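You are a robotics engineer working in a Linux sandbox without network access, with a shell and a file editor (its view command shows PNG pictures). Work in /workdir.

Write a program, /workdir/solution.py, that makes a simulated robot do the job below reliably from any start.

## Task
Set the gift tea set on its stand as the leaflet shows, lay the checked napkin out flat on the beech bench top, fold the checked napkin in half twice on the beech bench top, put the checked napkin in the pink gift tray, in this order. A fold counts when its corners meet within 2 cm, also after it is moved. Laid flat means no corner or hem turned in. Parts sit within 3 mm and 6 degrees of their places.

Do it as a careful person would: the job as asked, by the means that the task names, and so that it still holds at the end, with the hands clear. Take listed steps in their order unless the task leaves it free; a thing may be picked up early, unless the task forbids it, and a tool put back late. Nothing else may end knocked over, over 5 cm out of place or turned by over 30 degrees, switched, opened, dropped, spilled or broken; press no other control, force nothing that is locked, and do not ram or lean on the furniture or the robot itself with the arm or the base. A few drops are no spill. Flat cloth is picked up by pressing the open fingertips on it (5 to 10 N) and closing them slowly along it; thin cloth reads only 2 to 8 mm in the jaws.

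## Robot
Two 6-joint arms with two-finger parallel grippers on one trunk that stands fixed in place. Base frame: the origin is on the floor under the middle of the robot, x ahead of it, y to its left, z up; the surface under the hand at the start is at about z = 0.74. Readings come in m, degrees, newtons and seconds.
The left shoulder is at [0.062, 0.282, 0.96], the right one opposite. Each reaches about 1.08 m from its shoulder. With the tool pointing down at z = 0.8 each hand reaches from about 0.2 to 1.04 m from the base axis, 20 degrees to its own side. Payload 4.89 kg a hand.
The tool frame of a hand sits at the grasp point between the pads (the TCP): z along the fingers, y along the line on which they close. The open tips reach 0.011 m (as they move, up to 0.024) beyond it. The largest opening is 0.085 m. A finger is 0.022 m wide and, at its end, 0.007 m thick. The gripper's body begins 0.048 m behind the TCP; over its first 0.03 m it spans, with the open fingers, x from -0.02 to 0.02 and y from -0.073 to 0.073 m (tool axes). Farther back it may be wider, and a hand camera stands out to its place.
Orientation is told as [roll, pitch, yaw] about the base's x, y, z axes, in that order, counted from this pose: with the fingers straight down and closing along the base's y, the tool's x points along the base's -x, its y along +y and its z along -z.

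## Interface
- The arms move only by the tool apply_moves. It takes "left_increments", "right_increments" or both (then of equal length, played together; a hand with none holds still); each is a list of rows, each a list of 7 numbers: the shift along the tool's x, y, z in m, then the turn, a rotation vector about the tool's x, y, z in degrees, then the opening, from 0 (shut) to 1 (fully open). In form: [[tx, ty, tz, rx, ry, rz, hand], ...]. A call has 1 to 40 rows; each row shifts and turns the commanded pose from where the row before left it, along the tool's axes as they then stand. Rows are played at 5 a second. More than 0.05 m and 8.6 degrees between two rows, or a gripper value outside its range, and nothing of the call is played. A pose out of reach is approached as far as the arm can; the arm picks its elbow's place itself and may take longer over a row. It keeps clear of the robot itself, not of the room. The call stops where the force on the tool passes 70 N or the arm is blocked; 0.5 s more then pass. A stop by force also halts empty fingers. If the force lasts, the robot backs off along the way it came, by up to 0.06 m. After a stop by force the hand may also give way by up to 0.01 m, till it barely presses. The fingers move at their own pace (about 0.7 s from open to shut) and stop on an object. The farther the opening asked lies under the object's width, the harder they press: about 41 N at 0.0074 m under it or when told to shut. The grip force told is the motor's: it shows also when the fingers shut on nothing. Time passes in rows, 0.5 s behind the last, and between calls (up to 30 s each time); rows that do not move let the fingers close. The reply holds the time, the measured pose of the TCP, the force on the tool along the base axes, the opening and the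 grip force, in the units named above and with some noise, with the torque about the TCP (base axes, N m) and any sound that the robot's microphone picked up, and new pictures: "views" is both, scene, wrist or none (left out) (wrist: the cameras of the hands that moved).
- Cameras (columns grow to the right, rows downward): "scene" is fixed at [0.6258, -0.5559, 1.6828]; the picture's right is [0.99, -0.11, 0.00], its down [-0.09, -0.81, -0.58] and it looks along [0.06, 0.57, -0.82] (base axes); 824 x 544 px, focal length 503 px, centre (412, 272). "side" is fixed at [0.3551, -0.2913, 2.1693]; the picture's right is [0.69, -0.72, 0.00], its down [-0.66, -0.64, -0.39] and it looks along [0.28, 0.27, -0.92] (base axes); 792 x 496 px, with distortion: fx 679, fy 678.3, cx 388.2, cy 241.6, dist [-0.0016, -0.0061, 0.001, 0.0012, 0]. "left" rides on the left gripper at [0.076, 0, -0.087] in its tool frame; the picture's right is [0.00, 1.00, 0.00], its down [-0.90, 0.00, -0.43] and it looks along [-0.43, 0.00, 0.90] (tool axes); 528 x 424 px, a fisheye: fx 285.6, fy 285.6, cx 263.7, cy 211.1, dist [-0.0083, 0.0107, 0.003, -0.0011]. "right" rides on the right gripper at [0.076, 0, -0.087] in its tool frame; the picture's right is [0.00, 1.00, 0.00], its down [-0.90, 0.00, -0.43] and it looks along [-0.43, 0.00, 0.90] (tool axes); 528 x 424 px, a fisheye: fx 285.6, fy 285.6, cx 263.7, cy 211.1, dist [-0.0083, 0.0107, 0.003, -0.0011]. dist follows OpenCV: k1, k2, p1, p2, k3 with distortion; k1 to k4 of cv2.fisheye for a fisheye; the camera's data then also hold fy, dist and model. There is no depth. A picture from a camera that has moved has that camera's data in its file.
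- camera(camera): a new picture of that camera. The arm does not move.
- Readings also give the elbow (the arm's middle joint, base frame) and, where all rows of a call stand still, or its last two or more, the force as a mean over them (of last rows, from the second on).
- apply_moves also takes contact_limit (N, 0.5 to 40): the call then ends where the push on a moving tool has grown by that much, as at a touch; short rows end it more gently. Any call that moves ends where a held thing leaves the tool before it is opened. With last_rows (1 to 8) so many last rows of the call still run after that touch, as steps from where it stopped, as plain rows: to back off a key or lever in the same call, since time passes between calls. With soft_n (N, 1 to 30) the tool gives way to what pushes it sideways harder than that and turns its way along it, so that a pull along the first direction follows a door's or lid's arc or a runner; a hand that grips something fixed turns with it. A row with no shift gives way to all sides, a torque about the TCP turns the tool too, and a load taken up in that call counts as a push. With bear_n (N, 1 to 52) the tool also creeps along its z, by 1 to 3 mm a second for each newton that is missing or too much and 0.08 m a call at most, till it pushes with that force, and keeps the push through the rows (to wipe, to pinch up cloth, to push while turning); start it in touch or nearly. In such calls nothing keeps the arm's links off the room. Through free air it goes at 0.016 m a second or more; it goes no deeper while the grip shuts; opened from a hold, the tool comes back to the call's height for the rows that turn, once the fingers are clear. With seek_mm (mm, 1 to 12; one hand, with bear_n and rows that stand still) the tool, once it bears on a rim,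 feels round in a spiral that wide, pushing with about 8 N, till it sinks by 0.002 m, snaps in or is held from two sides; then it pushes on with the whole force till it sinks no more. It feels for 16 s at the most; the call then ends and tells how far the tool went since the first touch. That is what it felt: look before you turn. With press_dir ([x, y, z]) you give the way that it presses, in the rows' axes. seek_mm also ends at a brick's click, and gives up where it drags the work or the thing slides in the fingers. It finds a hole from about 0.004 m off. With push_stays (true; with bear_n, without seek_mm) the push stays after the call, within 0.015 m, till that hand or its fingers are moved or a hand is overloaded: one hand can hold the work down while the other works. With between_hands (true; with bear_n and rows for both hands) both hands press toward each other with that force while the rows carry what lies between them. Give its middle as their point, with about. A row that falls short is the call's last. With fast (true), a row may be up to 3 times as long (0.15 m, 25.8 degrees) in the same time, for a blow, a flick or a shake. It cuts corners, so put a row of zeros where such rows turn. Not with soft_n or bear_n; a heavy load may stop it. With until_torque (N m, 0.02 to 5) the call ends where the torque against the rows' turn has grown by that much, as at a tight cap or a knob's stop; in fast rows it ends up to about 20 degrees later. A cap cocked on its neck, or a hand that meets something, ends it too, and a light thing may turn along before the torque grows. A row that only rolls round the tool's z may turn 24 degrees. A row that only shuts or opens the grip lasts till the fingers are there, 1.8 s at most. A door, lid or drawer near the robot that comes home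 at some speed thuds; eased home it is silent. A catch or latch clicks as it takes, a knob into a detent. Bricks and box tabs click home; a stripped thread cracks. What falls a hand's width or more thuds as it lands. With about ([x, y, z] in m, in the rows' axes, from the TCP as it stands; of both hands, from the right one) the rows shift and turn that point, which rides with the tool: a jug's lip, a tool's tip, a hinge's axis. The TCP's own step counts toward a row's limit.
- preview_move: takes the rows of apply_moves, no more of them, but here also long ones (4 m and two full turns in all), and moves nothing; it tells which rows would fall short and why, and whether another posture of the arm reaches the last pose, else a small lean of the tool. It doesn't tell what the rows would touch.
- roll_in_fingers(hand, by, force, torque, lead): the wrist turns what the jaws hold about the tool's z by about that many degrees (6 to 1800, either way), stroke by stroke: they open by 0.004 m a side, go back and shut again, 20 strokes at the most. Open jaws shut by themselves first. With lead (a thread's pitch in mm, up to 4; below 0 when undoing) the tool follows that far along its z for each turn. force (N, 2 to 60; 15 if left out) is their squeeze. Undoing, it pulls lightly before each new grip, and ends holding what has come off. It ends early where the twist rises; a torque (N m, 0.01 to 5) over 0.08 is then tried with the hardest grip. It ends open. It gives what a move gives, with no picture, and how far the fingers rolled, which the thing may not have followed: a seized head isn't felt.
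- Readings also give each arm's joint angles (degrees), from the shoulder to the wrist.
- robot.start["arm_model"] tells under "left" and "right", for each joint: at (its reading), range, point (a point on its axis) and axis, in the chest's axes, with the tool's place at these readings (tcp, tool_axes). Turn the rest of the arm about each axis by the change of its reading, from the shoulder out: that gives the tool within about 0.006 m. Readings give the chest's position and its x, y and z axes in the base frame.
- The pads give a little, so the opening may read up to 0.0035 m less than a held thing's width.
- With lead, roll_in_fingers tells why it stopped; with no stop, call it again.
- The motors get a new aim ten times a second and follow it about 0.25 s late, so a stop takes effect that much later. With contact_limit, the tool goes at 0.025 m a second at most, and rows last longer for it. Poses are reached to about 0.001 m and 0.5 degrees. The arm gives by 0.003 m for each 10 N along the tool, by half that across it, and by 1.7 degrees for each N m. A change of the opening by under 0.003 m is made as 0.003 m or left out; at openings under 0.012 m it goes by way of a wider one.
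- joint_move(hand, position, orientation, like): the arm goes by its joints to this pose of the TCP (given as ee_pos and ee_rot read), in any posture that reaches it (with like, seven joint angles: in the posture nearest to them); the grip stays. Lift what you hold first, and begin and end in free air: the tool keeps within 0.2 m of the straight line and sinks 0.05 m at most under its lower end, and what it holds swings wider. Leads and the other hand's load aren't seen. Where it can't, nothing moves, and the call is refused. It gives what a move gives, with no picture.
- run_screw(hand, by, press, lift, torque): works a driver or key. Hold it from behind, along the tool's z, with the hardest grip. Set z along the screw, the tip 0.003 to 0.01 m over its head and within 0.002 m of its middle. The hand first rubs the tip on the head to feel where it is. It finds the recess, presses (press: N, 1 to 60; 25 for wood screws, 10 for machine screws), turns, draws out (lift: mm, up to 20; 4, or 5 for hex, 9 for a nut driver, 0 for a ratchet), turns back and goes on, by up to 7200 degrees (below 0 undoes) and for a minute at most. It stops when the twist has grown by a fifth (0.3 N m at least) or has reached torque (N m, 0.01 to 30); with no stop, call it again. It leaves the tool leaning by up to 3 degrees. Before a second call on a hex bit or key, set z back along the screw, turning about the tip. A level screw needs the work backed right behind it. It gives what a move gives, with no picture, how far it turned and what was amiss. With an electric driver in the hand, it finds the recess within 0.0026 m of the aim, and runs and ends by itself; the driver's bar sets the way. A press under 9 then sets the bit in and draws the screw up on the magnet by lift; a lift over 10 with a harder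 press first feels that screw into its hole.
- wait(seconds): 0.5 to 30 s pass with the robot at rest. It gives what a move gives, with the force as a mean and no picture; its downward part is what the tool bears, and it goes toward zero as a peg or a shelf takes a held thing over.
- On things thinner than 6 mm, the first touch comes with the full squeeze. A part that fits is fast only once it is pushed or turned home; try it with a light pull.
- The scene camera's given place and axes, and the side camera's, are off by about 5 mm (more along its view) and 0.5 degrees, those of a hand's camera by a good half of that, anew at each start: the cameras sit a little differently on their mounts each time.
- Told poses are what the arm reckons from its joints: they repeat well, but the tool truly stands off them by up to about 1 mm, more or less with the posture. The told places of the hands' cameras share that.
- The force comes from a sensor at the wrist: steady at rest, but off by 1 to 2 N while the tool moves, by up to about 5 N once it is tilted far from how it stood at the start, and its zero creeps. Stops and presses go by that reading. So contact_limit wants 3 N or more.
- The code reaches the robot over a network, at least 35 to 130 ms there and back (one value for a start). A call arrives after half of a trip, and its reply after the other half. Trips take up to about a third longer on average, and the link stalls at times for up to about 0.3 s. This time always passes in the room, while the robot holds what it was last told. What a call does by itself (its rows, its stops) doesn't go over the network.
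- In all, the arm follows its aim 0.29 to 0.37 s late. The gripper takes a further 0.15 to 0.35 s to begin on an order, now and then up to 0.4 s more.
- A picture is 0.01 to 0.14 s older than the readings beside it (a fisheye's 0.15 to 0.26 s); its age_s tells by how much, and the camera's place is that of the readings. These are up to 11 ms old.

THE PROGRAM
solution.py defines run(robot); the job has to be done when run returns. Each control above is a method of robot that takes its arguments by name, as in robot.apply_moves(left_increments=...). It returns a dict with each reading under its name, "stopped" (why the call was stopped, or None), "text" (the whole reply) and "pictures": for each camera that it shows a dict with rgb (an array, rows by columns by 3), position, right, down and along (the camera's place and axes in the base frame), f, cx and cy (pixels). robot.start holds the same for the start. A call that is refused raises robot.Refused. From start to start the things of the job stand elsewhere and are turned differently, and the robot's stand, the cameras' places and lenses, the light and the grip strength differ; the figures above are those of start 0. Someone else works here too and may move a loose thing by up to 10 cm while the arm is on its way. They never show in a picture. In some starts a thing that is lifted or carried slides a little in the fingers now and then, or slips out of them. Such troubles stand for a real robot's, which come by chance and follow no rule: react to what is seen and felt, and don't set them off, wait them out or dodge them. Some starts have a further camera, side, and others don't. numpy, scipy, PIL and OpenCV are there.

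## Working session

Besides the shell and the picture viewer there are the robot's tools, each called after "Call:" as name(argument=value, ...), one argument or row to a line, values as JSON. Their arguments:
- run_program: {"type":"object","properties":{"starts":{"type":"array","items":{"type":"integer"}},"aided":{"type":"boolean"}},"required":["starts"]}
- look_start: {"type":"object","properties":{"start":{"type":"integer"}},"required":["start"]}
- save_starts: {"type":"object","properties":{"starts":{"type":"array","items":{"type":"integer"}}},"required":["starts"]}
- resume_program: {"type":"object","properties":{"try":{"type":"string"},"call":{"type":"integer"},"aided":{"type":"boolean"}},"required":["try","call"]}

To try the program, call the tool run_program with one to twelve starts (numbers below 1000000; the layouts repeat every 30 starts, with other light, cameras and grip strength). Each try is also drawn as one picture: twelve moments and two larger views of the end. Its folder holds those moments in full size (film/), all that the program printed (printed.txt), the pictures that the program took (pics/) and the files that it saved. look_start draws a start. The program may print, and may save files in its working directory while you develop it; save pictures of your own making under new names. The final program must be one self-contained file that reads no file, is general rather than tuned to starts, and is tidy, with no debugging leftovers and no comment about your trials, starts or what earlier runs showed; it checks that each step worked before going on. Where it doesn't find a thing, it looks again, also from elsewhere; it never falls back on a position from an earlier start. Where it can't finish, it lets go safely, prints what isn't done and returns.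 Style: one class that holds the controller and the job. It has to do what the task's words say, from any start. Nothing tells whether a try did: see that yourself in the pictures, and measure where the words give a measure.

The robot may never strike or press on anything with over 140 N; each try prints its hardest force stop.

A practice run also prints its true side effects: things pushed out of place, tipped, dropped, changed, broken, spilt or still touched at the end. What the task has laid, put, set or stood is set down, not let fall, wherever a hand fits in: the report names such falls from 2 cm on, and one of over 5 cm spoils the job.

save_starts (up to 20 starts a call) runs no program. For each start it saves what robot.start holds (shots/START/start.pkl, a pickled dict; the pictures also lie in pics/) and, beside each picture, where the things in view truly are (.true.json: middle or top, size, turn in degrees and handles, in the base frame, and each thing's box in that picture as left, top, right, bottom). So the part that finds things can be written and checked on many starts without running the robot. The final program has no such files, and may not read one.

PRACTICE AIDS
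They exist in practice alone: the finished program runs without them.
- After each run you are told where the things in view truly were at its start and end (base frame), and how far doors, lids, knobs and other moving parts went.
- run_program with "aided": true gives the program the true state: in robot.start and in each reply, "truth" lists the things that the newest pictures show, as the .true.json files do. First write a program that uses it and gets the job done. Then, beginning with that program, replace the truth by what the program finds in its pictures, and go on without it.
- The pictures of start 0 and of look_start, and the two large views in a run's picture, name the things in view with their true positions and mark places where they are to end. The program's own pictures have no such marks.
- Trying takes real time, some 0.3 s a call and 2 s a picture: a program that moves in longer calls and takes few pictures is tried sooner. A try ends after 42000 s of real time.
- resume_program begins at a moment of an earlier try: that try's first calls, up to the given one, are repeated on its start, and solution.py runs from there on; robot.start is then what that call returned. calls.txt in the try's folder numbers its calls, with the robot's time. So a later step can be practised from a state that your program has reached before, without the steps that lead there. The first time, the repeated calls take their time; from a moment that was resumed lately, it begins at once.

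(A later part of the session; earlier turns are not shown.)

```bash
cd /workdir && ls && python3 dev/strip.py && wc -l final.py && grep "REL\|NAP\|folded\|TROUBLE" runs/100_start154/log.txt | cut -c1-260 | head -40; echo; grep "REL\|NAP\|folded\|TROUBLE" runs/100_start166/log.txt | cut -c1-260 | head -40
```

```text
__pycache__
dev
final.py
lg.sh
mk.sh
mk15.sh
mont.py
pics
runs
shots
solution.py
src
src_061
src_067
src_068
src_073
src_074
src_075
src_077
src_084
src_100
start0
truth.py
v
unused function __init__

78.2 #55 TROUBLE Trouble('a pinch came up empty')
204.1 #149 NAP close [[412, 130, 1], [419, -160, 1], [680, -147, 1], [698, 123, 1]] [261, 271, 286, 290, 385, 397] 0.96
248.2 #183 NAP close [[420, 126, 2], [424, -163, 1], [691, -159, 1], [712, 124, 1]] [267, 284, 289, 292, 393, 407] 0.98
279.4 #208 NAP close [[426, 118, 1], [432, -171, 1], [698, -167, 1], [719, 117, 1]] [266, 285, 289, 293, 394, 407] 0.98
308.2 #230 NAP close [[449, 98, 1], [454, -192, 1], [715, -182, 1], [741, 95, 1]] [261, 278, 290, 292, 386, 406] 0.97
389.8 #300 NAP close [[661, 110, 1], [645, -167, 9], [391, -155, 4], [373, 125, 7]] [254, 278, 281, 288, 378, 399] 0.96
443.8 #342 NAP close [[675, 108, 1], [651, -178, 8], [392, -171, 5], [381, 119, 7]] [259, 287, 290, 294, 397, 401] 0.99
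443.8 #343 NAP flat [[675, 108, 1], [651, -178, 8], [392, -171, 5], [381, 119, 7]] [259, 287, 290, 294, 397, 401] 0.99
460.9 #354 NAP pinched [[652, 86, 12], [639, -164, 20], [397, -170, 5], [387, 119, 8]] [243, 250, 267, 289, 361, 379] 0.96
465.5 #359 NAP aim [[439, 97, 66], [432, -153, 71], [395, -169, 5], [387, 119, 8]] [77, 81, 250, 276, 283, 288] 0.5
467.3 #362 NAP landed [[402, 104, 10], [399, -151, 18], [398, -168, 6], [384, 120, 5]] [21, 25, 255, 272, 272, 288] 0.5
471.4 #365 NAP released [[394, 107, 18], [392, -156, 17], [397, -168, 4], [384, 120, 6]] [18, 20, 263, 275, 276, 288] 0.51
477.5 #370 shot 51 right look/see_napkin/see_folded ([[394, 107, 18], [392, -156, 17], [397, -168, 4], [384, 120, 6]], 0.51)
477.5 #370 folded (([0.2968, 0.1485, 0.2951, 0.1457]), ([0.0044, 0.0028, 0.0065, 0.0107]), ([0.0027, 0.0027, 0.0027, 0.0027]))
503.9 #387 NAP settled [[381, 88, 11], [359, -180, 11], [368, -187, 2], [377, 88, 6]] [6, 15, 269, 269, 275, 275] 0.5
507.1 #390 shot 52 left look/see_napkin/see_folded ([[381, 88, 11], [359, -180, 11], [368, -187, 2], [377, 88, 6]], 0.5)
510.3 #393 shot 53 left look/see_closely/see_folded ([[381, 88, 11], [359, -180, 11], [368, -187, 2], [377, 88, 6]], 0.5)
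513.5 #396 shot 54 left look/see_closely/see_folded ([[381, 88, 11], [359, -180, 11], [368, -187, 2], [377, 88, 6]], 0.5)
513.5 #396 folded (([0.3003, 0.1479, 0.2882, 0.1469]), ([0.0053, 0.0025, 0.0121, 0.0126]), ([0.0019, 0.0019, 0.0019, 0.0019]))
542.8 #415 NAP stretched [[371, 98, 9], [354, -183, 11], [363, -193, 2], [369, 96, 7]] [3, 16, 279, 282, 289, 291] 0.51
550.9 #420 shot 55 right look/see_napkin/see_folded ([[371, 98, 9], [354, -183, 11], [363, -193, 2], [369, 96, 7]], 0.51)
550.9 #420 folded (([0.2992, 0.1491, 0.292 , 0.1457]), ([0.0048, 0.0042, 0.0008, 0.0102]), ([0.0032, 0.0032, 0.0032, 0.0032]))
550.9 #421 NAP before [[371, 98, 9], [354, -183, 11], [363, -193, 2], [369, 96, 7]] [3, 16, 279, 282, 289, 291] 0.51
550.9 #421 REL before -1,-1,9 -282,15,11 -291,25,2 -3,-3,7 max 16 top 13
566.3 #431 shot 56 right look/see_napkin/see_folded ([[357, -119, 10], [371, -400, 14], [379, -407, -1], [355, -122, 7]], 0.51)
569.6 #434 shot 57 right look/see_closely/see_folded ([[357, -119, 10], [371, -400, 14], [379, -407, -1], [355, -122, 7]], 0.51)
572.6 #437 shot 58 right look/see_closely/see_folded ([[357, -119, 10], [371, -400, 14], [379, -407, -1], [355, -122, 7]], 0.51)
572.6 #437 folded (([0.2603, 0.1477, 0.2614, 0.1461]), ([0.0028, 0.0022, 0.0001, 0.0002]), ([0.0019, 0.0019, 0.0019, 0.0019]))
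572.6 #438 NAP before [[357, -119, 10], [371, -400, 14], [379, -407, -1], [355, -122, 7]] [5, 18, 279, 281, 286, 289] 0.51
572.6 #438 REL before -1,0,10 -282,16,14 -289,24,-1 -4,-1,7 max 18 top 14
595.4 #448 NAP arc [[361, -124, 7], [375, -125, 4], [389, -127, 21], [359, -128, 6]] [5, 14, 16, 22, 31, 34] 0.25
595.4 #448 REL arc -6,4,7 -7,18,4 -9,32,21 -10,2,6 max 34 top 34
598.7 #451 NAP released2 [[361, -124, 6], [374, -126, 2], [385, -119, 7], [358, -127, 5]] [4, 14, 14, 16, 25, 28] 0.27
598.7 #451 REL released2 -6,4,6 -8,17,2 -1,28,7 -9,1,5 max 28 top 20
601.9 #454 shot 59 right look/see_napkin/see_folded ([[361, -124, 6], [374, -126, 2], [385, -119, 7], [358, -127, 5]], 0.27)
601.9 #454 folded (([0.1511, 0.1477, 0.1487, 0.1493]), ([0.002 , 0.0077, 0.0101, 0.0039]), ([0.0014, 0.0014, 0.0014, 0.0014]))
611.3 #462 NAP smoothed [[361, -124, 6], [374, -126, 2], [381, -118, 6], [358, -128, 5]] [5, 11, 14, 16, 21, 25] 0.27
611.3 #462 REL smoothed -6,4,6 -8,17,2 0,24,6 -10,1,5 max 25 top 20
614.3 #465 shot 60 right look/see_napkin/see_folded ([[361, -124, 6], [374, -126, 2], [381, -118, 6], [358, -128, 5]], 0.27)
614.3 #465 folded (([0.1511, 0.1478, 0.1482, 0.149 ]), ([0.0009, 0.0084, 0.0099, 0.0042]), ([0.0012, 0.0012, 0.0012, 0.0012]))Traceback (most recent call last):
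  File "/workdir/dev/strip.py", line 29, in <module>
    cls=[n for n in tree.body if isinstance(n,ast.ClassDef)]; assert len(cls)==1
                                                                     ^^^^^^^^^^^
AssertionError
```

```bash
cd /workdir && cat src/g_fold.py
```

```text
    # ------------------------------------------------------------------ folding the napkin

    def fold_arc(self, hand, start, a, b, end):
        """Poses that carry a pinched point in an arc from a to b."""
        arc = np.radians(np.linspace(0, 180, 9)[1:])
        points = [level(a + (b - a) * (1 - np.cos(t)) / 2, BENCH + 0.008 + 0.32 * np.linalg.norm(b - a) * np.sin(t)) for t in arc]
        return [self.touching(point, pose[1]) for point, pose in zip(points, between(hand, start, end, np.minimum(arc / 2.7, 1)))]

    def landing_ways(self, hand, point, out, outer):
        """Costs and poses of a hand that leans out over the point with that finger (1 or -1) below."""
        ways = [(2 * (45 - lean) + abs(tilt), self.touching(point, turn(out, tilt) @ tool(outer * np.cross(UP, out), out, lean)))
                for lean in (45, 32, 20) for tilt in (0, 15, -15, 30, -30)]
        return [(cost, pose) for cost, pose in ways
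                if all(reach(hand, *station[hand]) and self.clear(station) for station in [{hand: pose}, *self.release({hand: pose})])]

    def plan_fold(self, points):
        """Grips, targets and stations that carry the first two corners over onto the opposite ones; or None.

        The parts in the fingers unroll onto these corners; the pinches draw the napkin a little toward themselves."""
        hands = ("left", "right") if points[0, 1] > points[1, 1] else ("right", "left")
        spots, targets = ([self.corner_of(points, i) for i in pair] for pair in ((0, 1), (3, 2)))
        held = [level(spot["tip"] + GATHER * spot["inward"], BENCH + 0.012) for spot in spots]
        back = unit(points[0] - points[3])
        targets = [{**target, "tip": target["tip"] + 0.008 * target["inward"] + 0.003 * back} for target in targets]
        landings = [level(target["tip"] + UNROLL[hand] * target["inward"] + 0.0035 * back, BENCH + 0.008)
                    for hand, target in zip(hands, targets)]
        plans = []
        for fingers in itertools.product((1, -1), repeat=2):
            starts = [[(4 * angle(axes[:, 2], -UP), self.touching(point, axes)) for axes in self.pinch_ways(hand, spot, (0, 15, -15, 30, -30))
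                       if finger * axes[:, 1] @ spot["inward"] > 0] for hand, spot, point, finger in zip(hands, spots, held, fingers)]
            ends = [self.landing_ways(hand, point, -target["inward"], finger)
                    for hand, target, point, finger in zip(hands, targets, landings, fingers)]
            starts, ends = (sorted(((a[0] + b[0], dict(zip(hands, (a[1], b[1])))) for a, b in itertools.product(*ways)),
                                   key=lambda pair: pair[0]) for ways in (starts, ends))
            starts = itertools.islice((pair for pair in starts if self.free(pair[1])), 6)
            ends = itertools.islice((pair for pair in ends if all(map(self.free, [pair[1], *self.release(pair[1])]))), 5)
            plans += [(a[0] + b[0], a[1], b[1]) for a, b in itertools.product(starts, ends)]
        for _, start, end in sorted(plans, key=lambda plan: plan[0]):
            arcs = [self.fold_arc(hand, start[hand], a, b, end[hand]) for hand, a, b in zip(hands, held, landings)]
            stations = [start, *(dict(zip(hands, pair)) for pair in zip(*arcs))]
            way = [*stations, *self.release(end), stations[4]]
            if all(abs(turns(hand, start[hand], end[hand])[1]) < 150 for hand in SIDE) and self.carriable(way) and self.rehearse(way):
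                self.log('plan',round(_),[(h,round(angle(start[h][1][:,2],-UP)),round(angle(end[h][1][:,2],-UP))) for h in hands])
                return {hand: (spot, start[hand][1]) for hand, spot in zip(hands, spots)}, dict(zip(hands, targets)), stations
        return None

    def aim_fold(self, targets, stations):
        """These last stations of the first fold, shifted toward where the corners below lie by now."""
        offsets = {hand: self.tip_offset(hand, target, 0.028) for hand, target in targets.items()}
        self.nap('aim')
        aimed = [{hand: (p if offsets[hand] is None else p + offsets[hand], axes) for hand, (p, axes) in station.items()}
                 for station in stations]
        self.log('aimed',self.carriable(aimed + self.release(aimed[-1])))
        return aimed if self.carriable(aimed + self.release(aimed[-1])) else stations

    def see_folded(self, sides, slacks, close=False):
        """The folded napkin's figure, the edge with the first fold first; its length and width must be about these."""
        shape = self.quadrangle(self.see_napkin())
        if shape:
            first = np.argmax((shape["points"] + np.roll(shape["points"], -1, 0)) @ self.spine)
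            points = np.roll(shape["points"], -first, 0)
            shape = self.see_closely(points, (points[:2] + points[:1:-1]) / 2) if close else {key: np.roll(shape[key], -first, 0) for key in shape}
        self.log('folded',shape and (shape['sides'],shape['lack'],np.round(shape['bay'],4)))
        if not shape or (np.abs(shape["sides"].reshape(2, 2) - sides) > np.add(slacks, self.leniency)).any():
            raise Trouble("the napkin's edges do not meet")
        return shape

    @staticmethod
    def right_first(shape):
        """Corners of the folded napkin in the order: right loose, right on the first fold, left on it, left loose."""
        points = shape["points"]
        return points[[2, 1, 0, 3] if points[1, 1] < points[0, 1] else [3, 0, 1, 2]]

    def fold_first(self):
        """Lays the napkin out and folds it in half, if possible toward the robot."""
        points = self.lay_out()
        self.log('flat',points); self.frame=None; self.nap('flat')
        for corners in sorted((np.roll(points, -edge, 0) for edge in range(4)), key=lambda c: (c[3] - c[0])[0])[::3]:
            plan = self.plan_fold(corners)
            if plan:
                break
        else:
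            self.open_up(self.see_napkin(), 0)
            raise Trouble("the arms do not reach for the first fold")
        grips, targets, stations = plan
        self.pinch(grips, exact=True)
        self.nap('pinched')
        if min(map(self.width, SIDE)) < 0.0011:
            raise Trouble("a corner is held by its very tip only")
        self.follow(stations[:7] + 2 * stations[6:7], 0.02)
        landing = self.aim_fold(targets, stations[7:])
        self.follow(landing, 0.02)
        self.nap('landed')
        self.let_go(landing[-1], stations[4])
        self.nap('released')
        self.napkin, self.spine = (corners.mean(0) + corners[2:].mean(0)) / 2, unit(corners[0] - corners[3])
        self.smooth_fold()

    def smooth_fold(self):
        """Smooths the loose corners of the once folded napkin and makes sure that its edges meet."""
        shape = self.see_folded((NAPKIN, NAPKIN / 2), 0.025)
        for i in (2, 3):
            self.uncurl(shape, i, layers=2)
        self.nap('settled')
        shape = self.see_folded((NAPKIN, NAPKIN / 2), (0.013, 0.009), close=True)
        for i in (2, 3):
            if shape["lack"][i] > 0.0065:
                self.stretch(shape, i)
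        self.nap('stretched')
        self.length = shape["sides"][::2].mean()

    def shove(self, point, direction, goal, goal_direction):
        """Presses the open fingertips on the folded napkin and slides it along the bench with them."""
        ways = []
        for side, lean in itertools.product((1, -1), (0, 15, -15)):
            start, end = (self.touching(level(p, BENCH + 0.005), tool(side * d, d, lean), 1.0) for p, d in ((point, direction), (goal, goal_direction)))
            stations = [{"right": pose} for pose in (self.aloft(start, BENCH + 0.05), start, end, self.aloft(end, BENCH + 0.05))]
            if self.carriable(stations) and self.clear(stations[1], 1.0) and self.clear(stations[2], 1.0):
                ways.append((self.effort("right", start) + 10 * abs(lean), stations))
        if not ways:
            raise Trouble("the arm does not reach to slide the napkin")
        above, start, end, _ = (station["right"] for station in min(ways, key=lambda way: way[0])[1])
        self.travel({"right": above}, 1.0, BENCH + 0.05)
        self.go("right", self.to(*start, rows=3))
        self.go("right", self.to(rows=8), self.to(*end), self.to(rows=2), step=0.012, degrees=2, bear_n=4)
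        self.go("right", self.to(self.pose("right")[0] + 0.05 * UP, rows=4))

    def slide_to_edge(self, x, overhang):
        """Slides the folded napkin to that x, till its right end hangs over the bench's edge.

        Returns the point where that end is to be taken, the length beyond it, the way to the left end, and that end."""
        edge, length = self.right_edge - 0.011, self.length
        self.park("left")
        for attempt in range(4):
            points = self.right_first(self.see_folded((length - 0.025, NAPKIN / 2), (0.04, 0.02), close=attempt > 0 and length > 0.2))
            along = unit(points[2:].sum(0) - points[:2].sum(0))
            far_end = points[3] + 0.45 * (points[2] - points[3])
            on_bench = (far_end[1] - edge + 0.004) / along[1]
            self.log('depth',length-on_bench,length,along)
            self.frame=(points[3],unit(points[3]-points[0]),unit(points[2]-points[3])); self.nap('before' if length>0.2 else 'slid')
            missing = overhang - (length - on_bench)
            if abs(missing) < 0.005 and abs(far_end[0] - x) < 0.03 and along[1] > 0.99:
                return level(far_end - on_bench * along, BENCH + 0.002), length - on_bench, along, far_end
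            goal = np.array([x, edge + 0.065 - overhang - min(0.1 * missing, 0.005), BENCH])
            self.park("left")
            self.shove(points[2:].mean(0) - (length - 0.065) * along, along, goal, heading(90))
            self.napkin = goal + (length / 2 - 0.065) * heading(90)
        raise Trouble("the napkin could not be slid over the edge")

    @staticmethod
    def leaning(point, along, side, pitch, opening=0.0):
        """Station of the right hand with its lower fingertip at the point, leaning by pitch toward along."""
        axes = tool(side * np.cross(UP, along), along, pitch)
        return {"right": (point - tip_reach(opening) * axes[:, 2] + opening * JAWS / 2 * np.sign(axes[2, 1]) * axes[:, 1], axes)}

    def carry_from_edge(self, grip, along, path, pitches, back):
        """Takes the overhanging end by its faces, turns it over on the path (way along, height, share of the turn) and lets go."""
        for final, first, side in itertools.product(pitches, (-72, -62), (1, -1)):
            scoop = [self.leaning(grip - out * along + z * UP, along, side, first, opening) for out, z, opening in
                     ((0.06, 0.1, 0.8), (0.06, -0.042, 0.8), (0, -0.042, 0.8), (0, -0.012, 0.8), (0, -0.002, 0.4), (0, 0, 0))]
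            stations = [self.leaning(grip + way * along + z * UP, along, side, first + share * (final - first)) for way, z, share in path]
            leaving = self.release(stations[-1], back)
            if (self.carriable(scoop + stations + leaving) and all(self.clear(station, tray=False) for station in stations + leaving)
                    and self.rehearse(scoop + stations + leaving)):
                self.log('turning',first,final,side)
                break
        else:
            raise Trouble("the arm does not reach to carry the napkin from the edge")
        self.travel(scoop[0], 0.8)
        if self.go("right", *(self.to(*station["right"]) for station in scoop[1:3]), step=0.006, contact_limit=12):
            self.go("right", self.to(*scoop[0]["right"]))
            raise Trouble("the hand met something at the bench's edge")
        self.go("right", *(self.to(*station["right"], opening, 4) for station, opening in zip(scoop[3:], (0.8, 0.4, 0))), self.to(rows=3))
        self.log('edge grip',self.width('right'),self.force('right'))
        if not self.holding("right"):
            raise Trouble("the napkin's end was missed")
        self.follow(stations, 0.02); self.nap('arc')
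        self.let_go(stations[-1], leaving[-1], back)

    def fold_second(self):
        """Folds the right end of the once folded napkin onto the left one, and presses the loose corners down.

        The hand leans over only when it is low: till then the bend in the cloth keeps the corners from drooping."""
        grip, depth, along, far_end = self.slide_to_edge(self.napkin[0], 0.017)
        chord = (far_end - grip) @ along - depth - 0.007
        path = [(chord * (1 - np.cos(t)) / 2, 0.011 * (1 - np.cos(t)) / 2 + 0.42 * chord * np.sin(t), np.interp(t, (0.3, 2), (0, 0.7)))
                for t in np.radians(np.arange(15, 140, 15))]
        path += [(chord - 0.02, 0.057, 0.7), (chord - 0.01, 0.035, 0.72), (chord - 0.003, 0.022, 0.82), (chord, 0.011, 1)]
        self.carry_from_edge(grip, along, path, (50, 40, 30), 0.045)
        self.nap('released2')
        self.napkin = far_end - NAPKIN / 4 * along
        self.press_corner(self.corner_of(self.right_first(self.see_folded(NAPKIN / 2, 0.03)), 3), 0.01, 0.034, 0.0)
        self.nap('smoothed')
        self.length = self.see_folded(NAPKIN / 2, 0.012)["sides"][::2].mean()

    def put_in_tray(self):
        """Takes the napkin by its second fold at the bench's edge and turns it over into the tray, slid up behind it."""
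        x = self.front + 0.1
        grip, _, along, far_end = self.slide_to_edge(x, 0.022)
        cloth = np.linspace(grip, far_end, 8)[:, None] + np.outer(np.linspace(-0.082, 0.082, 8), np.cross(UP, along))
        self.slide_tray((level(far_end + (TRAY[0] + 0.03) * along, BENCH), bearing_of(along) - 90), cloth.reshape(-1, 3))
        grip, depth, along, _ = self.slide_to_edge(x, 0.022)
        if abs(np.cross(along, self.tray[0] - grip)[2]) > 0.018:
            raise Trouble("the tray does not stand behind the napkin")
        end = (self.tray[0] - grip) @ along + NAPKIN / 4 - depth
        path = [(0.01, 0.04, 0.1), (0.05, 0.08, 0.3), (0.12, 0.1, 0.55), (0.19, 0.095, 0.8), (0.25, 0.07, 1), (end - 0.015, 0.055, 1), (end, 0.016, 1)]
        self.carry_from_edge(grip, along, path, (43, 35, 25), 0.03)
        self.nap('loaded')
        self.check_tray()

    def check_tray(self):
        """Makes sure that the napkin lies within the tray's walls and is still folded."""
        self.napkin = self.tray[0]
        try:
            points = self.see_folded(NAPKIN / 2 - 0.002, 0.0105)["points"]
        except Trouble:
            points = self.see_folded(NAPKIN / 2, 0.0105, close=True)["points"]
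        self.see_tray()
        self.log('in tray',(points - self.tray[0]) @ turn(UP, self.tray[1]))
        if np.abs((points - self.tray[0]) @ turn(UP, self.tray[1])).max() > TRAY[0]:
            raise Trouble("the napkin does not lie in the tray")
```

```bash
cd /workdir && cat dev/strip.py; cat src/a_head.py; grep -n "Blocked" src/*.py; cat src/h_job.py
```

```text
# builds final.py from src without the development statements
import ast,glob,re
src=''.join(open(f).read() for f in sorted(glob.glob('/workdir/src/[a-y]_*.py')))
DEV={'log','nap','frame','cost','scores','share','total','tag'}
def dev(n):
    if isinstance(n,ast.Expr) and isinstance(n.value,ast.Call): t=n.value.func
    elif isinstance(n,ast.Assign): t=n.targets[0]
    else: return False
    m=re.match(r'self\.(\w+)',ast.unparse(t)); return bool(m) and m[1] in DEV
L=src.split('\n'); off=[0]
for l in L: off.append(off[-1]+len(l)+1)
spans=sorted(((off[n.lineno-1]+n.col_offset,off[n.end_lineno-1]+n.end_col_offset) for n in ast.walk(ast.parse(src)) if dev(n)),reverse=True)
for a,b in spans: src=src[:a]+'\0'+src[b:]
src=re.sub(r'; *\0','',src); src=re.sub(r'\0; *','',src); src=re.sub(r'(?m)^ *\0\n','',src); assert '\0' not in src
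src=src.replace('class Trouble(Exception):\n    """A step could not be done as planned."""\n\n\n','').replace('Trouble','RuntimeError')
src=src.replace('except (RuntimeError, ValueError) as trouble:','except (RuntimeError, ValueError):')
src=src.rstrip('\n')+'\n\n\ndef run(robot):\n    TeaSetJob(robot).run()\n'
open('/workdir/final.py','w').write(src); tree=ast.parse(src)
for f in ast.walk(tree):
    if isinstance(f,ast.FunctionDef):
        st={n.id for n in ast.walk(f) if isinstance(n,ast.Name) and isinstance(n.ctx,ast.Store)}|{a.arg for a in f.args.args}
        ld={n.id for n in ast.walk(f) if isinstance(n,ast.Name) and isinstance(n.ctx,ast.Load)}
        if st-ld-{'_'}: print('unused in',f.name,st-ld-{'_'})
        if len(re.findall(r'\b'+f.name+r'\b',src))<2: print('unused function',f.name)
for n in tree.body:
    if isinstance(n,ast.Assign):
        for t in ast.walk(n.targets[0]):
            if isinstance(t,ast.Name) and len(re.findall(r'\b'+t.id+r'\b',src))<2: print('unused constant',t.id)
cls=[n for n in tree.body if isinstance(n,ast.ClassDef)]; assert len(cls)==1
meth={f.name for f in cls[0].body if isinstance(f,ast.FunctionDef)}; init=set(re.findall(r'self\.(\w+)',ast.unparse(cls[0].body[1])))
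print('unknown attributes',set(re.findall(r'self\.(\w+)',src))-meth-init); print(src.count('\n'),'lines, longest',max(map(len,src.split('\n'))),'over 140:',sum(len(l)>140 for l in src.split('\n')),'over 120:',sum(len(l)>120 for l in src.split('\n')))
"""Sets the gift tea set on its stand, then lays out, folds and trays the checked napkin."""
import contextlib
import functools
import itertools

import cv2
import numpy as np
from scipy.ndimage import gaussian_filter1d, map_coordinates
from scipy.optimize import least_squares, minimize
from scipy.spatial.transform import Rotation

UP = np.array([0.0, 0.0, 1.0])
SIDE = {"left": 1, "right": -1}
OTHER = {"left": "right", "right": "left"}

# The robot: lengths in m, openings as fractions of the widest one.
JAWS = 0.085
TIP = 0.024
CAMERA = np.array([0.076, 0.0, -0.087])
JOINT_LOW = np.array([-165, -42, 16, -60, 22, -170])
JOINT_HIGH = np.array([165, 105, 154, 265, 158, 170])
LINK_RADII = np.array([0.06, 0.06, 0.05, 0.05, 0.05, 0.045, 0.035, 0.035, 0.02])
PAD_EDGES = np.array([[[12.4, 42.6, -21.3], [12.4, 42.6, 1.7]], [[8.9, 43.1, 10.7], [8.9, 47.6, 10.7]],
                      [[-4.6, 42.6, 10.7], [6.4, 42.6, 10.7]]]) / 1000

# The things of the job: half length, half width and height.
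BENCH, BENCH_SIDES = 0.74, (0.78, 1.25)
STAND = (0.1, 0.058, 0.014)
BOARD = (0.115, 0.07, 0.013)
TRAY = (0.11, 0.11, 0.022)
LEAFLET = (0.21, 0.097, 0.265)
NAPKIN = 0.297
SEATS = np.array([[0.0, 0.0245], [-0.072, -0.0315], [-0.024, -0.0315], [0.024, -0.0315], [0.072, -0.0315]])
SEAT_RADII = np.array([0.0194, 0.0157, 0.0157, 0.0157, 0.0157])

# The length of cloth that a pinch gathers, and how much of it unrolls beyond the fingers when they let go.
GATHER = 0.036
UNROLL = {"left": 0.0185, "right": 0.023}

# Sideways shifts for looking again, and the seconds after which to give up.
SHIFTS = (0.0, 0.07, -0.07)
TIME_LIMIT = 5000


def unit(v):
    v = np.asarray(v, float)
    return v / (np.linalg.norm(v) + 1e-12)


def level(v, z=0.0):
    """The point over or under v at the height z."""
    return np.array([v[0], v[1], z], float)


def heading(degrees):
    return np.array([np.cos(np.radians(degrees)), np.sin(np.radians(degrees)), 0.0])


def bearing_of(v):
    return np.degrees(np.arctan2(v[1], v[0]))


def angle(a, b):
    return np.degrees(np.arccos(np.clip(unit(a) @ unit(b), -1, 1)))


def turn(axis, degrees):
    return Rotation.from_rotvec(unit(axis) * np.radians(degrees)).as_matrix()


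def swing(a, b):
    """The shortest turn that takes the direction a to b, as a rotation vector."""
    return unit(np.cross(a, b)) * np.radians(angle(a, b))


def tool(camera_side, toward=UP, lean=0.0):
    """Axes of a tool that points down, its body then leaned toward a level direction."""
    x = unit(level(camera_side))
    axes = np.column_stack([x, np.cross(-UP, x), -UP])
    return turn(np.cross(UP, toward), lean) @ axes if lean else axes


def project(picture, points):
    """Pixels at which a hand camera shows the points."""
    q = (points - picture["position"]) @ picture["axes"]
    r = np.hypot(q[..., 0], q[..., 1]) + 1e-12
    t = np.arctan2(r, q[..., 2])
    k, t2 = picture["dist"], t * t
    scale = t * (1 + t2 * (k[0] + t2 * (k[1] + t2 * (k[2] + t2 * k[3])))) / r
    return q[..., :2] * scale[..., None] * picture["focal"] + picture["centre"]


def tones(image, blur=0.7):
    """Blueness, greenness and brightness of an image in which the beech is grey."""
    red, green, blue = np.log(cv2.GaussianBlur(image, (0, 0), blur) + 4).transpose(2, 0, 1)
    return blue - red, green - red - 0.45 * (blue - red), green


def grown(mask, cells):
    """The mask grown, or below zero shrunk, by so many cells."""
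    size = 2 * int(round(abs(cells))) + 1
    disc = cv2.getStructuringElement(cv2.MORPH_ELLIPSE, (size, size))
    return (cv2.dilate if cells > 0 else cv2.erode)(mask.astype(np.uint8), disc) > 0


def blobs(mask, least):
    """The connected parts of a mask that have at least so many cells, largest first."""
    _, labels, stats, _ = cv2.connectedComponentsWithStats(mask.astype(np.uint8))
    areas = stats[1:, cv2.CC_STAT_AREA]
    return [labels == i + 1 for i in np.argsort(-areas) if areas[i] >= least]


def rectangle(points):
    """Middle, yaw and side lengths of the least rectangle round these points of the bench."""
    middle, sides, yaw = cv2.minAreaRect((points[:, :2] * 1000).astype(np.float32))
    return level(middle) / 1000 + BENCH * UP, yaw, np.array(sides) / 1000


def box_gap(points, place, size):
    """Distance of the points from a box that stands on the bench at place (middle, yaw); below zero inside."""
    local = (points - place[0]) @ turn(UP, place[1])
    out = np.abs(local - [0, 0, size[2] - 1]) - [size[0], size[1], 1]
    return np.linalg.norm(np.maximum(out, 0), axis=-1) + np.minimum(out.max(-1), 0)


def arm(hand, p, axes):
    """Joint angles and link segments of the arm that holds its tool there; None out of reach."""
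    side, z = SIDE[hand], axes[:, 2]
    base, wrist = np.array([0.06, 0.42 * side, 0.96]), p - 0.242 * z
    w = wrist - base
    radius = np.hypot(w[0], w[1])
    if radius < 0.15:
        return None
    pan = np.arctan2(w[1], w[0]) + side * np.arcsin(0.134 / radius)
    out = np.array([np.cos(pan), np.sin(pan), 0.0])
    inward = side * np.array([out[1], -out[0], 0.0])
    bend = unit(np.cross(inward, z)) * side
    u, v = w @ out - 0.1 * bend @ out, w[2] - 0.1 * bend[2]
    cosine = (u * u + v * v - 0.425 ** 2 - 0.392 ** 2) / (2 * 0.425 * 0.392)
    if abs(cosine) > 0.99:
        return None
    elbow = np.arccos(cosine)
    shoulder = np.arctan2(u, v) - np.arctan2(0.392 * np.sin(elbow), 0.425 + 0.392 * cosine)
    joints = np.degrees([-side * pan, shoulder, elbow, shoulder + elbow + np.arctan2(bend[2], bend @ out),
                         np.arccos(z @ inward), side * np.arctan2(-axes[:, 1] @ bend, -axes[:, 0] @ bend)])
    joints[3] = (joints[3] + 76) % 360 - 76
    knee, cuff = base + 0.425 * (np.sin(shoulder) * out + np.cos(shoulder) * UP), base + u * out + v * UP
    links = [(base + 0.138 * inward, knee + 0.138 * inward), (knee + 0.16 * inward, knee), (knee, cuff),
             (cuff, cuff + 0.134 * inward), (wrist - 0.1 * bend, wrist), (wrist, p - 0.1 * z),
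             (p + axes @ CAMERA, p + axes @ [-0.04, 0, -0.1]),
             (p + axes @ [0, -0.04, -0.05], p + axes @ [0, 0.04, -0.05]), (p - 0.05 * z, p)]
    return joints, np.array(links)


def link_points(links):
    steps = np.linspace(0, 1, 7)[None, :, None]
    return (links[:, :1] + (links[:, 1:] - links[:, :1]) * steps).reshape(-1, 3), np.repeat(LINK_RADII, 7)


def arm_gap(links, others):
    (a, ra), (b, rb) = link_points(links), link_points(others)
    return (np.linalg.norm(a[:, None] - b, axis=-1) - ra[:, None] - rb).min()


def reach(hand, p, axes):
    """Like arm, but None also where a joint is near its end or the gripper near the arm's own links."""
    found = arm(hand, p, axes)
    if not found or (found[0] < JOINT_LOW).any() or (found[0] > JOINT_HIGH).any():
        return None
    elbow, bend, wrist, roll = found[0][2:]
    most = min(np.interp(bend, (-15, 0, 15, 30, 215, 260), (95, 109, 133, 158, 158, 138)), 144 if 18 < roll % 180 < 105 else 158)
    return found if wrist < most and bend > np.interp(elbow, (112, 120, 130, 150), (-60, 5, 62, 102)) else None


def tip_reach(opening):
    return np.interp(opening, [0, 0.15, 0.3, 0.45, 0.6, 0.8, 1], [23.9, 24.4, 23.7, 22.8, 20.7, 16.7, 10.9]) / 1000


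def gripper_sections(opening):
    """Cross-sections of one finger and its links: inner y, outer y, half width in x, z (tool axes)."""
    a, z = opening * JAWS / 2, tip_reach(opening)
    return np.array([[a, a + 0.008, 0.011, z], [a, a + 0.009, 0.011, z - 0.02], [a, a + 0.014, 0.011, z - 0.037],
                     [a, a + 0.031, 0.0135, z - 0.045], [a * 0.7, a + 0.033, 0.0195, z - 0.056],
                     [0, 0.06 + 0.013 * opening, 0.02, -0.062], [0, 0.05, 0.038, -0.08], [0, 0.045, 0.045, -0.2]])


def gripper_points(opening, spacing=0.006):
    """Points on the gripper and on its camera, in tool axes."""
    sections, points = gripper_sections(opening), []
    for a, b in zip(sections, sections[1:]):
        for t in np.linspace(0, 1, min(5, 2 + int((a[3] - b[3]) / spacing)))[:-1]:
            inner, outer, half, z = a + t * (b - a)
            points += [(x * half, s * y, z) for x in (-1, 0, 1) for y in np.linspace(inner, outer, 3) for s in (-1, 1)]
    box = CAMERA + np.array(list(itertools.product((-0.015, 0.02), (-0.022, 0, 0.022), (-0.03, 0.01))))
    return np.vstack([points, box])


def gripper_gap(balls, p, axes, opening):
    """Least distance of the balls (x, y, z, radius) from the gripper, for each of its poses."""
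    q = (balls[:, :3] - p[:, None]) @ axes
    *sizes, heights = gripper_sections(opening)[::-1].T
    inner, outer, half = (np.interp(q[..., 2], heights, size) for size in sizes)
    x, y = np.abs(q[..., 0]), np.abs(q[..., 1])
    out = np.stack([x - half, np.maximum(inner - y, y - outer), q[..., 2] - heights[-1]], -1)
    gap = np.linalg.norm(np.maximum(out, 0), axis=-1) + np.minimum(out.max(-1), 0)
    return (np.minimum(gap, np.linalg.norm(q - CAMERA, axis=-1) - 0.035) - balls[:, 3]).min(-1, initial=1.0)


def joined(frame, pose):
    """A pose (or many) that is given within a frame, in the frame's surroundings."""
    return frame[0] + pose[0] @ frame[1].T, frame[1] @ pose[1]


def within(frame, pose):
    return (pose[0] - frame[0]) @ frame[1], frame[1].T @ pose[1]


def between(hand, start, goal, fractions):
    """Poses on the way from start to goal; the tool rolls the way its last joint can go."""
    (p, axes), p1 = start, goal[0]
    tilt, roll = turns(hand, start, goal)
    return [(p + f * (p1 - p), Rotation.from_rotvec(tilt * f).as_matrix() @ axes @ turn(UP, roll * f))
            for f in fractions]


def turns(hand, start, goal):
    tilt = swing(start[1][:, 2], goal[1][:, 2])
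    rest = (Rotation.from_rotvec(tilt).as_matrix() @ start[1]).T @ goal[1]
    roll = np.degrees(np.arctan2(rest[1, 0], rest[0, 0]))
    a, b = arm(hand, *start), arm(hand, *goal)
    if a and b:
        roll += 360 * np.round((SIDE[hand] * (a[0][5] - b[0][5]) - roll) / 360)
    return tilt, roll


src/b_motion.py:5:class Blocked(Trouble):
src/b_motion.py:71:                raise Blocked("an arm would fall short of its place")
src/b_motion.py:163:        except Blocked:
src/b_motion.py:170:            raise Blocked("no free way for the arm")
src/f_cloth.py:375:            raise Blocked("a corner of the napkin is out of reach")
src/f_cloth.py:393:        with contextlib.suppress(Blocked):

    # ------------------------------------------------------------------ the job

    def pack_napkin(self):
        """Folds the napkin and puts it into the tray. A step that fails is repeated once; then all is begun anew."""
        steps, done, failures = (self.make_room, self.fold_first, self.fold_second, self.put_in_tray), 0, []
        while done < len(steps):
            try:
                steps[done]()
                done += 1
            except (Trouble, ValueError) as trouble:
                self.log('TROUBLE step',done,repr(trouble))
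                if len(failures) == 14 or self.reading["time_s"] > TIME_LIMIT:
                    raise
                self.put_down()
                failures.append(done)
                self.leniency = 0.0005 * len(failures)
                done = 0 if failures[-2:] == [done, done] else done

    def return_tray(self):
        """Slides the tray back to where it stood, if it was moved."""
        if self.tray_home:
            self.park("left")
            self.slide_tray(self.tray_home, np.zeros((0, 3)), (90, 0, 180, 270))

    def succeeds(self, step, otherwise):
        """Does a step. If it fails, lets go of what the hands hold and prints what is not done."""
        try:
            step()
            return True
        except Exception as trouble:
            self.log(__import__('traceback').format_exc())
            print(f"Not done: {otherwise} ({trouble}).")
            if self.reading["left_gripper_force"] > 8 and self.opening["left"] > 0.1:
                self.let_go_part()
            self.put_down()
        return False

    def run(self):
        """Does the steps of the job in their order, then looks whether all of it still holds."""
        if self.succeeds(self.begin_tea, "the tea set is not on its stand, and the napkin is not folded"):
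            self.tag='cloth'
            packed = self.succeeds(self.pack_napkin, "the napkin is not folded and in the tray")
            self.succeeds(self.return_tray, "the tray is not back in its place")
            if packed:
                self.succeeds(self.check_tray, "the napkin no longer lies folded in the tray")
            self.nap('end'); self.tag=''
            self.heap = self.heap[:0]
            self.succeeds(self.set_tea, "the tea set is no longer in place on its stand")
        self.succeeds(lambda: self.park(*SIDE), "the hands are not clear of the bench")
```

```bash
cd /workdir && grep "REL\|NAP\|folded\|TROUBLE" runs/100_start154/log.txt | grep -v shot | cut -c1-200 | tail -22; echo; ls runs | tail -13; grep "REL\|NAP\|folded\|TROUBLE" runs/100_start166*/log.txt | grep -v shot | cut -c1-200 | tail -40
```

```text
413.9 #299 NAP released2 [[465, -123, 1], [462, -115, 1], [460, -111, 6], [467, -130, 1]] [7, 7, 9, 14, 16, 21] 0.27
413.9 #299 REL released2 -9,0,1 -1,-2,1 2,-4,6 -16,2,1 max 21 top 19
417.2 #302 folded (([0.1517, 0.1501, 0.1495, 0.1501]), ([0.0021, 0.0076, 0.0005, 0.0052]), ([0.0014, 0.0014, 0.0014, 0.0014]))
426.8 #310 NAP smoothed [[465, -123, 1], [461, -114, 1], [460, -111, 5], [467, -130, 1]] [5, 7, 10, 14, 17, 21] 0.27
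426.8 #310 REL smoothed -9,0,1 0,-3,1 2,-4,5 -16,2,1 max 21 top 19
429.9 #313 folded (([0.1517, 0.151 , 0.15  , 0.1489]), ([0.0023, 0.0074, 0.0016, 0.0051]), ([0.0015, 0.0015, 0.0015, 0.0015]))
431.8 #316 folded (([0.1516, 0.1516, 0.1496, 0.1489]), ([0.0018, 0.0089, 0.0008, 0.0054]), ([0.0015, 0.0015, 0.0015, 0.0015]))
431.8 #317 NAP slid [[465, -123, 1], [461, -114, 1], [460, -111, 5], [467, -130, 1]] [5, 7, 10, 14, 17, 21] 0.27
431.8 #317 REL slid -10,5,1 -1,2,1 1,1,5 -17,7,1 max 21 top 19
447.6 #327 folded (([0.113 , 0.154 , 0.1114, 0.1475]), ([0.0004, 0.0095, 0.0018, 0.0005]), ([0.001, 0.001, 0.001, 0.001]))
447.6 #328 NAP slid [[416, -276, 1], [413, -268, 1], [411, -265, 5], [418, -284, 1]] [5, 8, 9, 13, 17, 21] 0.27
447.6 #328 REL slid -9,6,1 -1,3,1 1,1,5 -17,8,1 max 21 top 13
479.7 #348 folded (([0.1136, 0.1536, 0.1112, 0.1484]), ([0.0004, 0.0091, 0.0018, 0.0003]), ([0.0011, 0.0011, 0.0011, 0.0011]))
479.7 #349 NAP slid [[416, -276, 1], [413, -268, 1], [411, -265, 5], [418, -284, 1]] [5, 8, 9, 13, 17, 21] 0.27
479.7 #349 REL slid -9,4,1 -1,1,1 1,0,5 -17,6,1 max 21 top 13
503.2 #359 NAP arc [[410, -178, 8], [403, -182, 11], [400, -179, 5], [423, -178, 10]] [7, 9, 10, 13, 20, 24] 0.24
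503.2 #359 REL arc 88,0,8 84,-7,11 87,-9,5 88,13,10 max 24 top 38
506.7 #362 NAP loaded [[410, -177, 8], [402, -181, 11], [400, -178, 5], [422, -179, 10]] [7, 9, 10, 12, 20, 23] 0.27
506.7 #362 REL loaded 1,1,8 -2,-6,11 0,-8,5 0,13,10 max 23 top 25
509.7 #365 folded (([0.1537, 0.1395, 0.1459, 0.1551]), ([0.0124, 0.0003, 0.0007, 0.003 ]), ([0.0012, 0.0012, 0.0012, 0.0012]))
537.0 #386 NAP end [[486, -158, 8], [477, -161, 11], [475, -157, 5], [496, -161, 10]] [7, 10, 11, 11, 19, 22] 0.27
537.0 #386 REL end 1,2,8 -1,-6,11 2,-8,5 -1,12,10 max 22 top 25

099_start117
100_start150
100_start153
100_start154
100_start156
100_start157
100_start162
100_start164
100_start166
100_start167
100_start169
100_start170
100_start177
443.8 #342 NAP close [[675, 108, 1], [651, -178, 8], [392, -171, 5], [381, 119, 7]] [259, 287, 290, 294, 397, 401] 0.99
443.8 #343 NAP flat [[675, 108, 1], [651, -178, 8], [392, -171, 5], [381, 119, 7]] [259, 287, 290, 294, 397, 401] 0.99
460.9 #354 NAP pinched [[652, 86, 12], [639, -164, 20], [397, -170, 5], [387, 119, 8]] [243, 250, 267, 289, 361, 379] 0.96
465.5 #359 NAP aim [[439, 97, 66], [432, -153, 71], [395, -169, 5], [387, 119, 8]] [77, 81, 250, 276, 283, 288] 0.5
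467.3 #362 NAP landed [[402, 104, 10], [399, -151, 18], [398, -168, 6], [384, 120, 5]] [21, 25, 255, 272, 272, 288] 0.5
471.4 #365 NAP released [[394, 107, 18], [392, -156, 17], [397, -168, 4], [384, 120, 6]] [18, 20, 263, 275, 276, 288] 0.51
477.5 #370 folded (([0.2968, 0.1485, 0.2951, 0.1457]), ([0.0044, 0.0028, 0.0065, 0.0107]), ([0.0027, 0.0027, 0.0027, 0.0027]))
503.9 #387 NAP settled [[381, 88, 11], [359, -180, 11], [368, -187, 2], [377, 88, 6]] [6, 15, 269, 269, 275, 275] 0.5
513.5 #396 folded (([0.3003, 0.1479, 0.2882, 0.1469]), ([0.0053, 0.0025, 0.0121, 0.0126]), ([0.0019, 0.0019, 0.0019, 0.0019]))
542.8 #415 NAP stretched [[371, 98, 9], [354, -183, 11], [363, -193, 2], [369, 96, 7]] [3, 16, 279, 282, 289, 291] 0.51
550.9 #420 folded (([0.2992, 0.1491, 0.292 , 0.1457]), ([0.0048, 0.0042, 0.0008, 0.0102]), ([0.0032, 0.0032, 0.0032, 0.0032]))
550.9 #421 NAP before [[371, 98, 9], [354, -183, 11], [363, -193, 2], [369, 96, 7]] [3, 16, 279, 282, 289, 291] 0.51
550.9 #421 REL before -1,-1,9 -282,15,11 -291,25,2 -3,-3,7 max 16 top 13
572.6 #437 folded (([0.2603, 0.1477, 0.2614, 0.1461]), ([0.0028, 0.0022, 0.0001, 0.0002]), ([0.0019, 0.0019, 0.0019, 0.0019]))
572.6 #438 NAP before [[357, -119, 10], [371, -400, 14], [379, -407, -1], [355, -122, 7]] [5, 18, 279, 281, 286, 289] 0.51
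572.6 #438 REL before -1,0,10 -282,16,14 -289,24,-1 -4,-1,7 max 18 top 14
595.4 #448 NAP arc [[361, -124, 7], [375, -125, 4], [389, -127, 21], [359, -128, 6]] [5, 14, 16, 22, 31, 34] 0.25
595.4 #448 REL arc -6,4,7 -7,18,4 -9,32,21 -10,2,6 max 34 top 34
598.7 #451 NAP released2 [[361, -124, 6], [374, -126, 2], [385, -119, 7], [358, -127, 5]] [4, 14, 14, 16, 25, 28] 0.27
598.7 #451 REL released2 -6,4,6 -8,17,2 -1,28,7 -9,1,5 max 28 top 20
601.9 #454 folded (([0.1511, 0.1477, 0.1487, 0.1493]), ([0.002 , 0.0077, 0.0101, 0.0039]), ([0.0014, 0.0014, 0.0014, 0.0014]))
611.3 #462 NAP smoothed [[361, -124, 6], [374, -126, 2], [381, -118, 6], [358, -128, 5]] [5, 11, 14, 16, 21, 25] 0.27
611.3 #462 REL smoothed -6,4,6 -8,17,2 0,24,6 -10,1,5 max 25 top 20
614.3 #465 folded (([0.1511, 0.1478, 0.1482, 0.149 ]), ([0.0009, 0.0084, 0.0099, 0.0042]), ([0.0012, 0.0012, 0.0012, 0.0012]))
616.2 #468 folded (([0.1508, 0.1463, 0.1489, 0.1508]), ([0.0012, 0.007 , 0.0097, 0.0046]), ([0.0011, 0.0011, 0.0011, 0.0011]))
616.2 #469 NAP slid [[361, -124, 6], [374, -126, 2], [381, -118, 6], [358, -128, 5]] [5, 11, 14, 16, 21, 25] 0.27
616.2 #469 REL slid -9,3,6 -11,16,2 -3,23,6 -13,0,5 max 25 top 20
631.6 #479 folded (([0.1143, 0.1495, 0.1116, 0.1469]), ([0.0001, 0.0079, 0.0102, 0.0005]), ([0.0014, 0.0014, 0.0014, 0.0014]))
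631.6 #480 NAP slid [[317, -276, 6], [331, -278, 2], [337, -271, 7], [314, -280, 5]] [5, 10, 15, 17, 21, 25] 0.26
631.6 #480 REL slid -9,3,6 -11,17,2 -4,23,7 -13,0,5 max 25 top 17
665.7 #500 folded (([0.1149, 0.1492, 0.1126, 0.1468]), ([0.0003, 0.0088, 0.0101, 0.0005]), ([0.0011, 0.0011, 0.0011, 0.0011]))
665.7 #501 NAP slid [[317, -276, 6], [331, -278, 2], [337, -271, 7], [314, -280, 5]] [5, 10, 15, 17, 21, 25] 0.26
665.7 #501 REL slid -9,4,6 -11,18,2 -4,24,7 -13,1,5 max 25 top 17
689.0 #511 NAP arc [[319, -183, 11], [328, -179, 10], [338, -189, 6], [320, -182, 12]] [2, 9, 10, 15, 20, 21] 0.25
689.0 #511 REL arc 83,7,11 87,16,10 77,26,6 84,8,12 max 21 top 36
692.5 #514 NAP loaded [[320, -183, 11], [328, -179, 11], [338, -189, 6], [320, -182, 12]] [1, 9, 9, 15, 20, 20] 0.26
692.5 #514 REL loaded 0,-6,11 4,1,11 -5,11,6 1,-6,12 max 20 top 22
695.5 #517 folded (([0.1506, 0.1431, 0.1458, 0.1476]), ([0.0084, 0.0004, 0.0028, 0.0114]), ([0.0011, 0.0011, 0.0011, 0.0011]))
721.9 #538 NAP end [[378, -162, 11], [388, -162, 11], [393, -175, 6], [380, -161, 12]] [2, 8, 10, 15, 20, 20] 0.27
721.9 #538 REL end 2,-6,11 3,3,11 -9,8,6 3,-4,12 max 20 top 22
```

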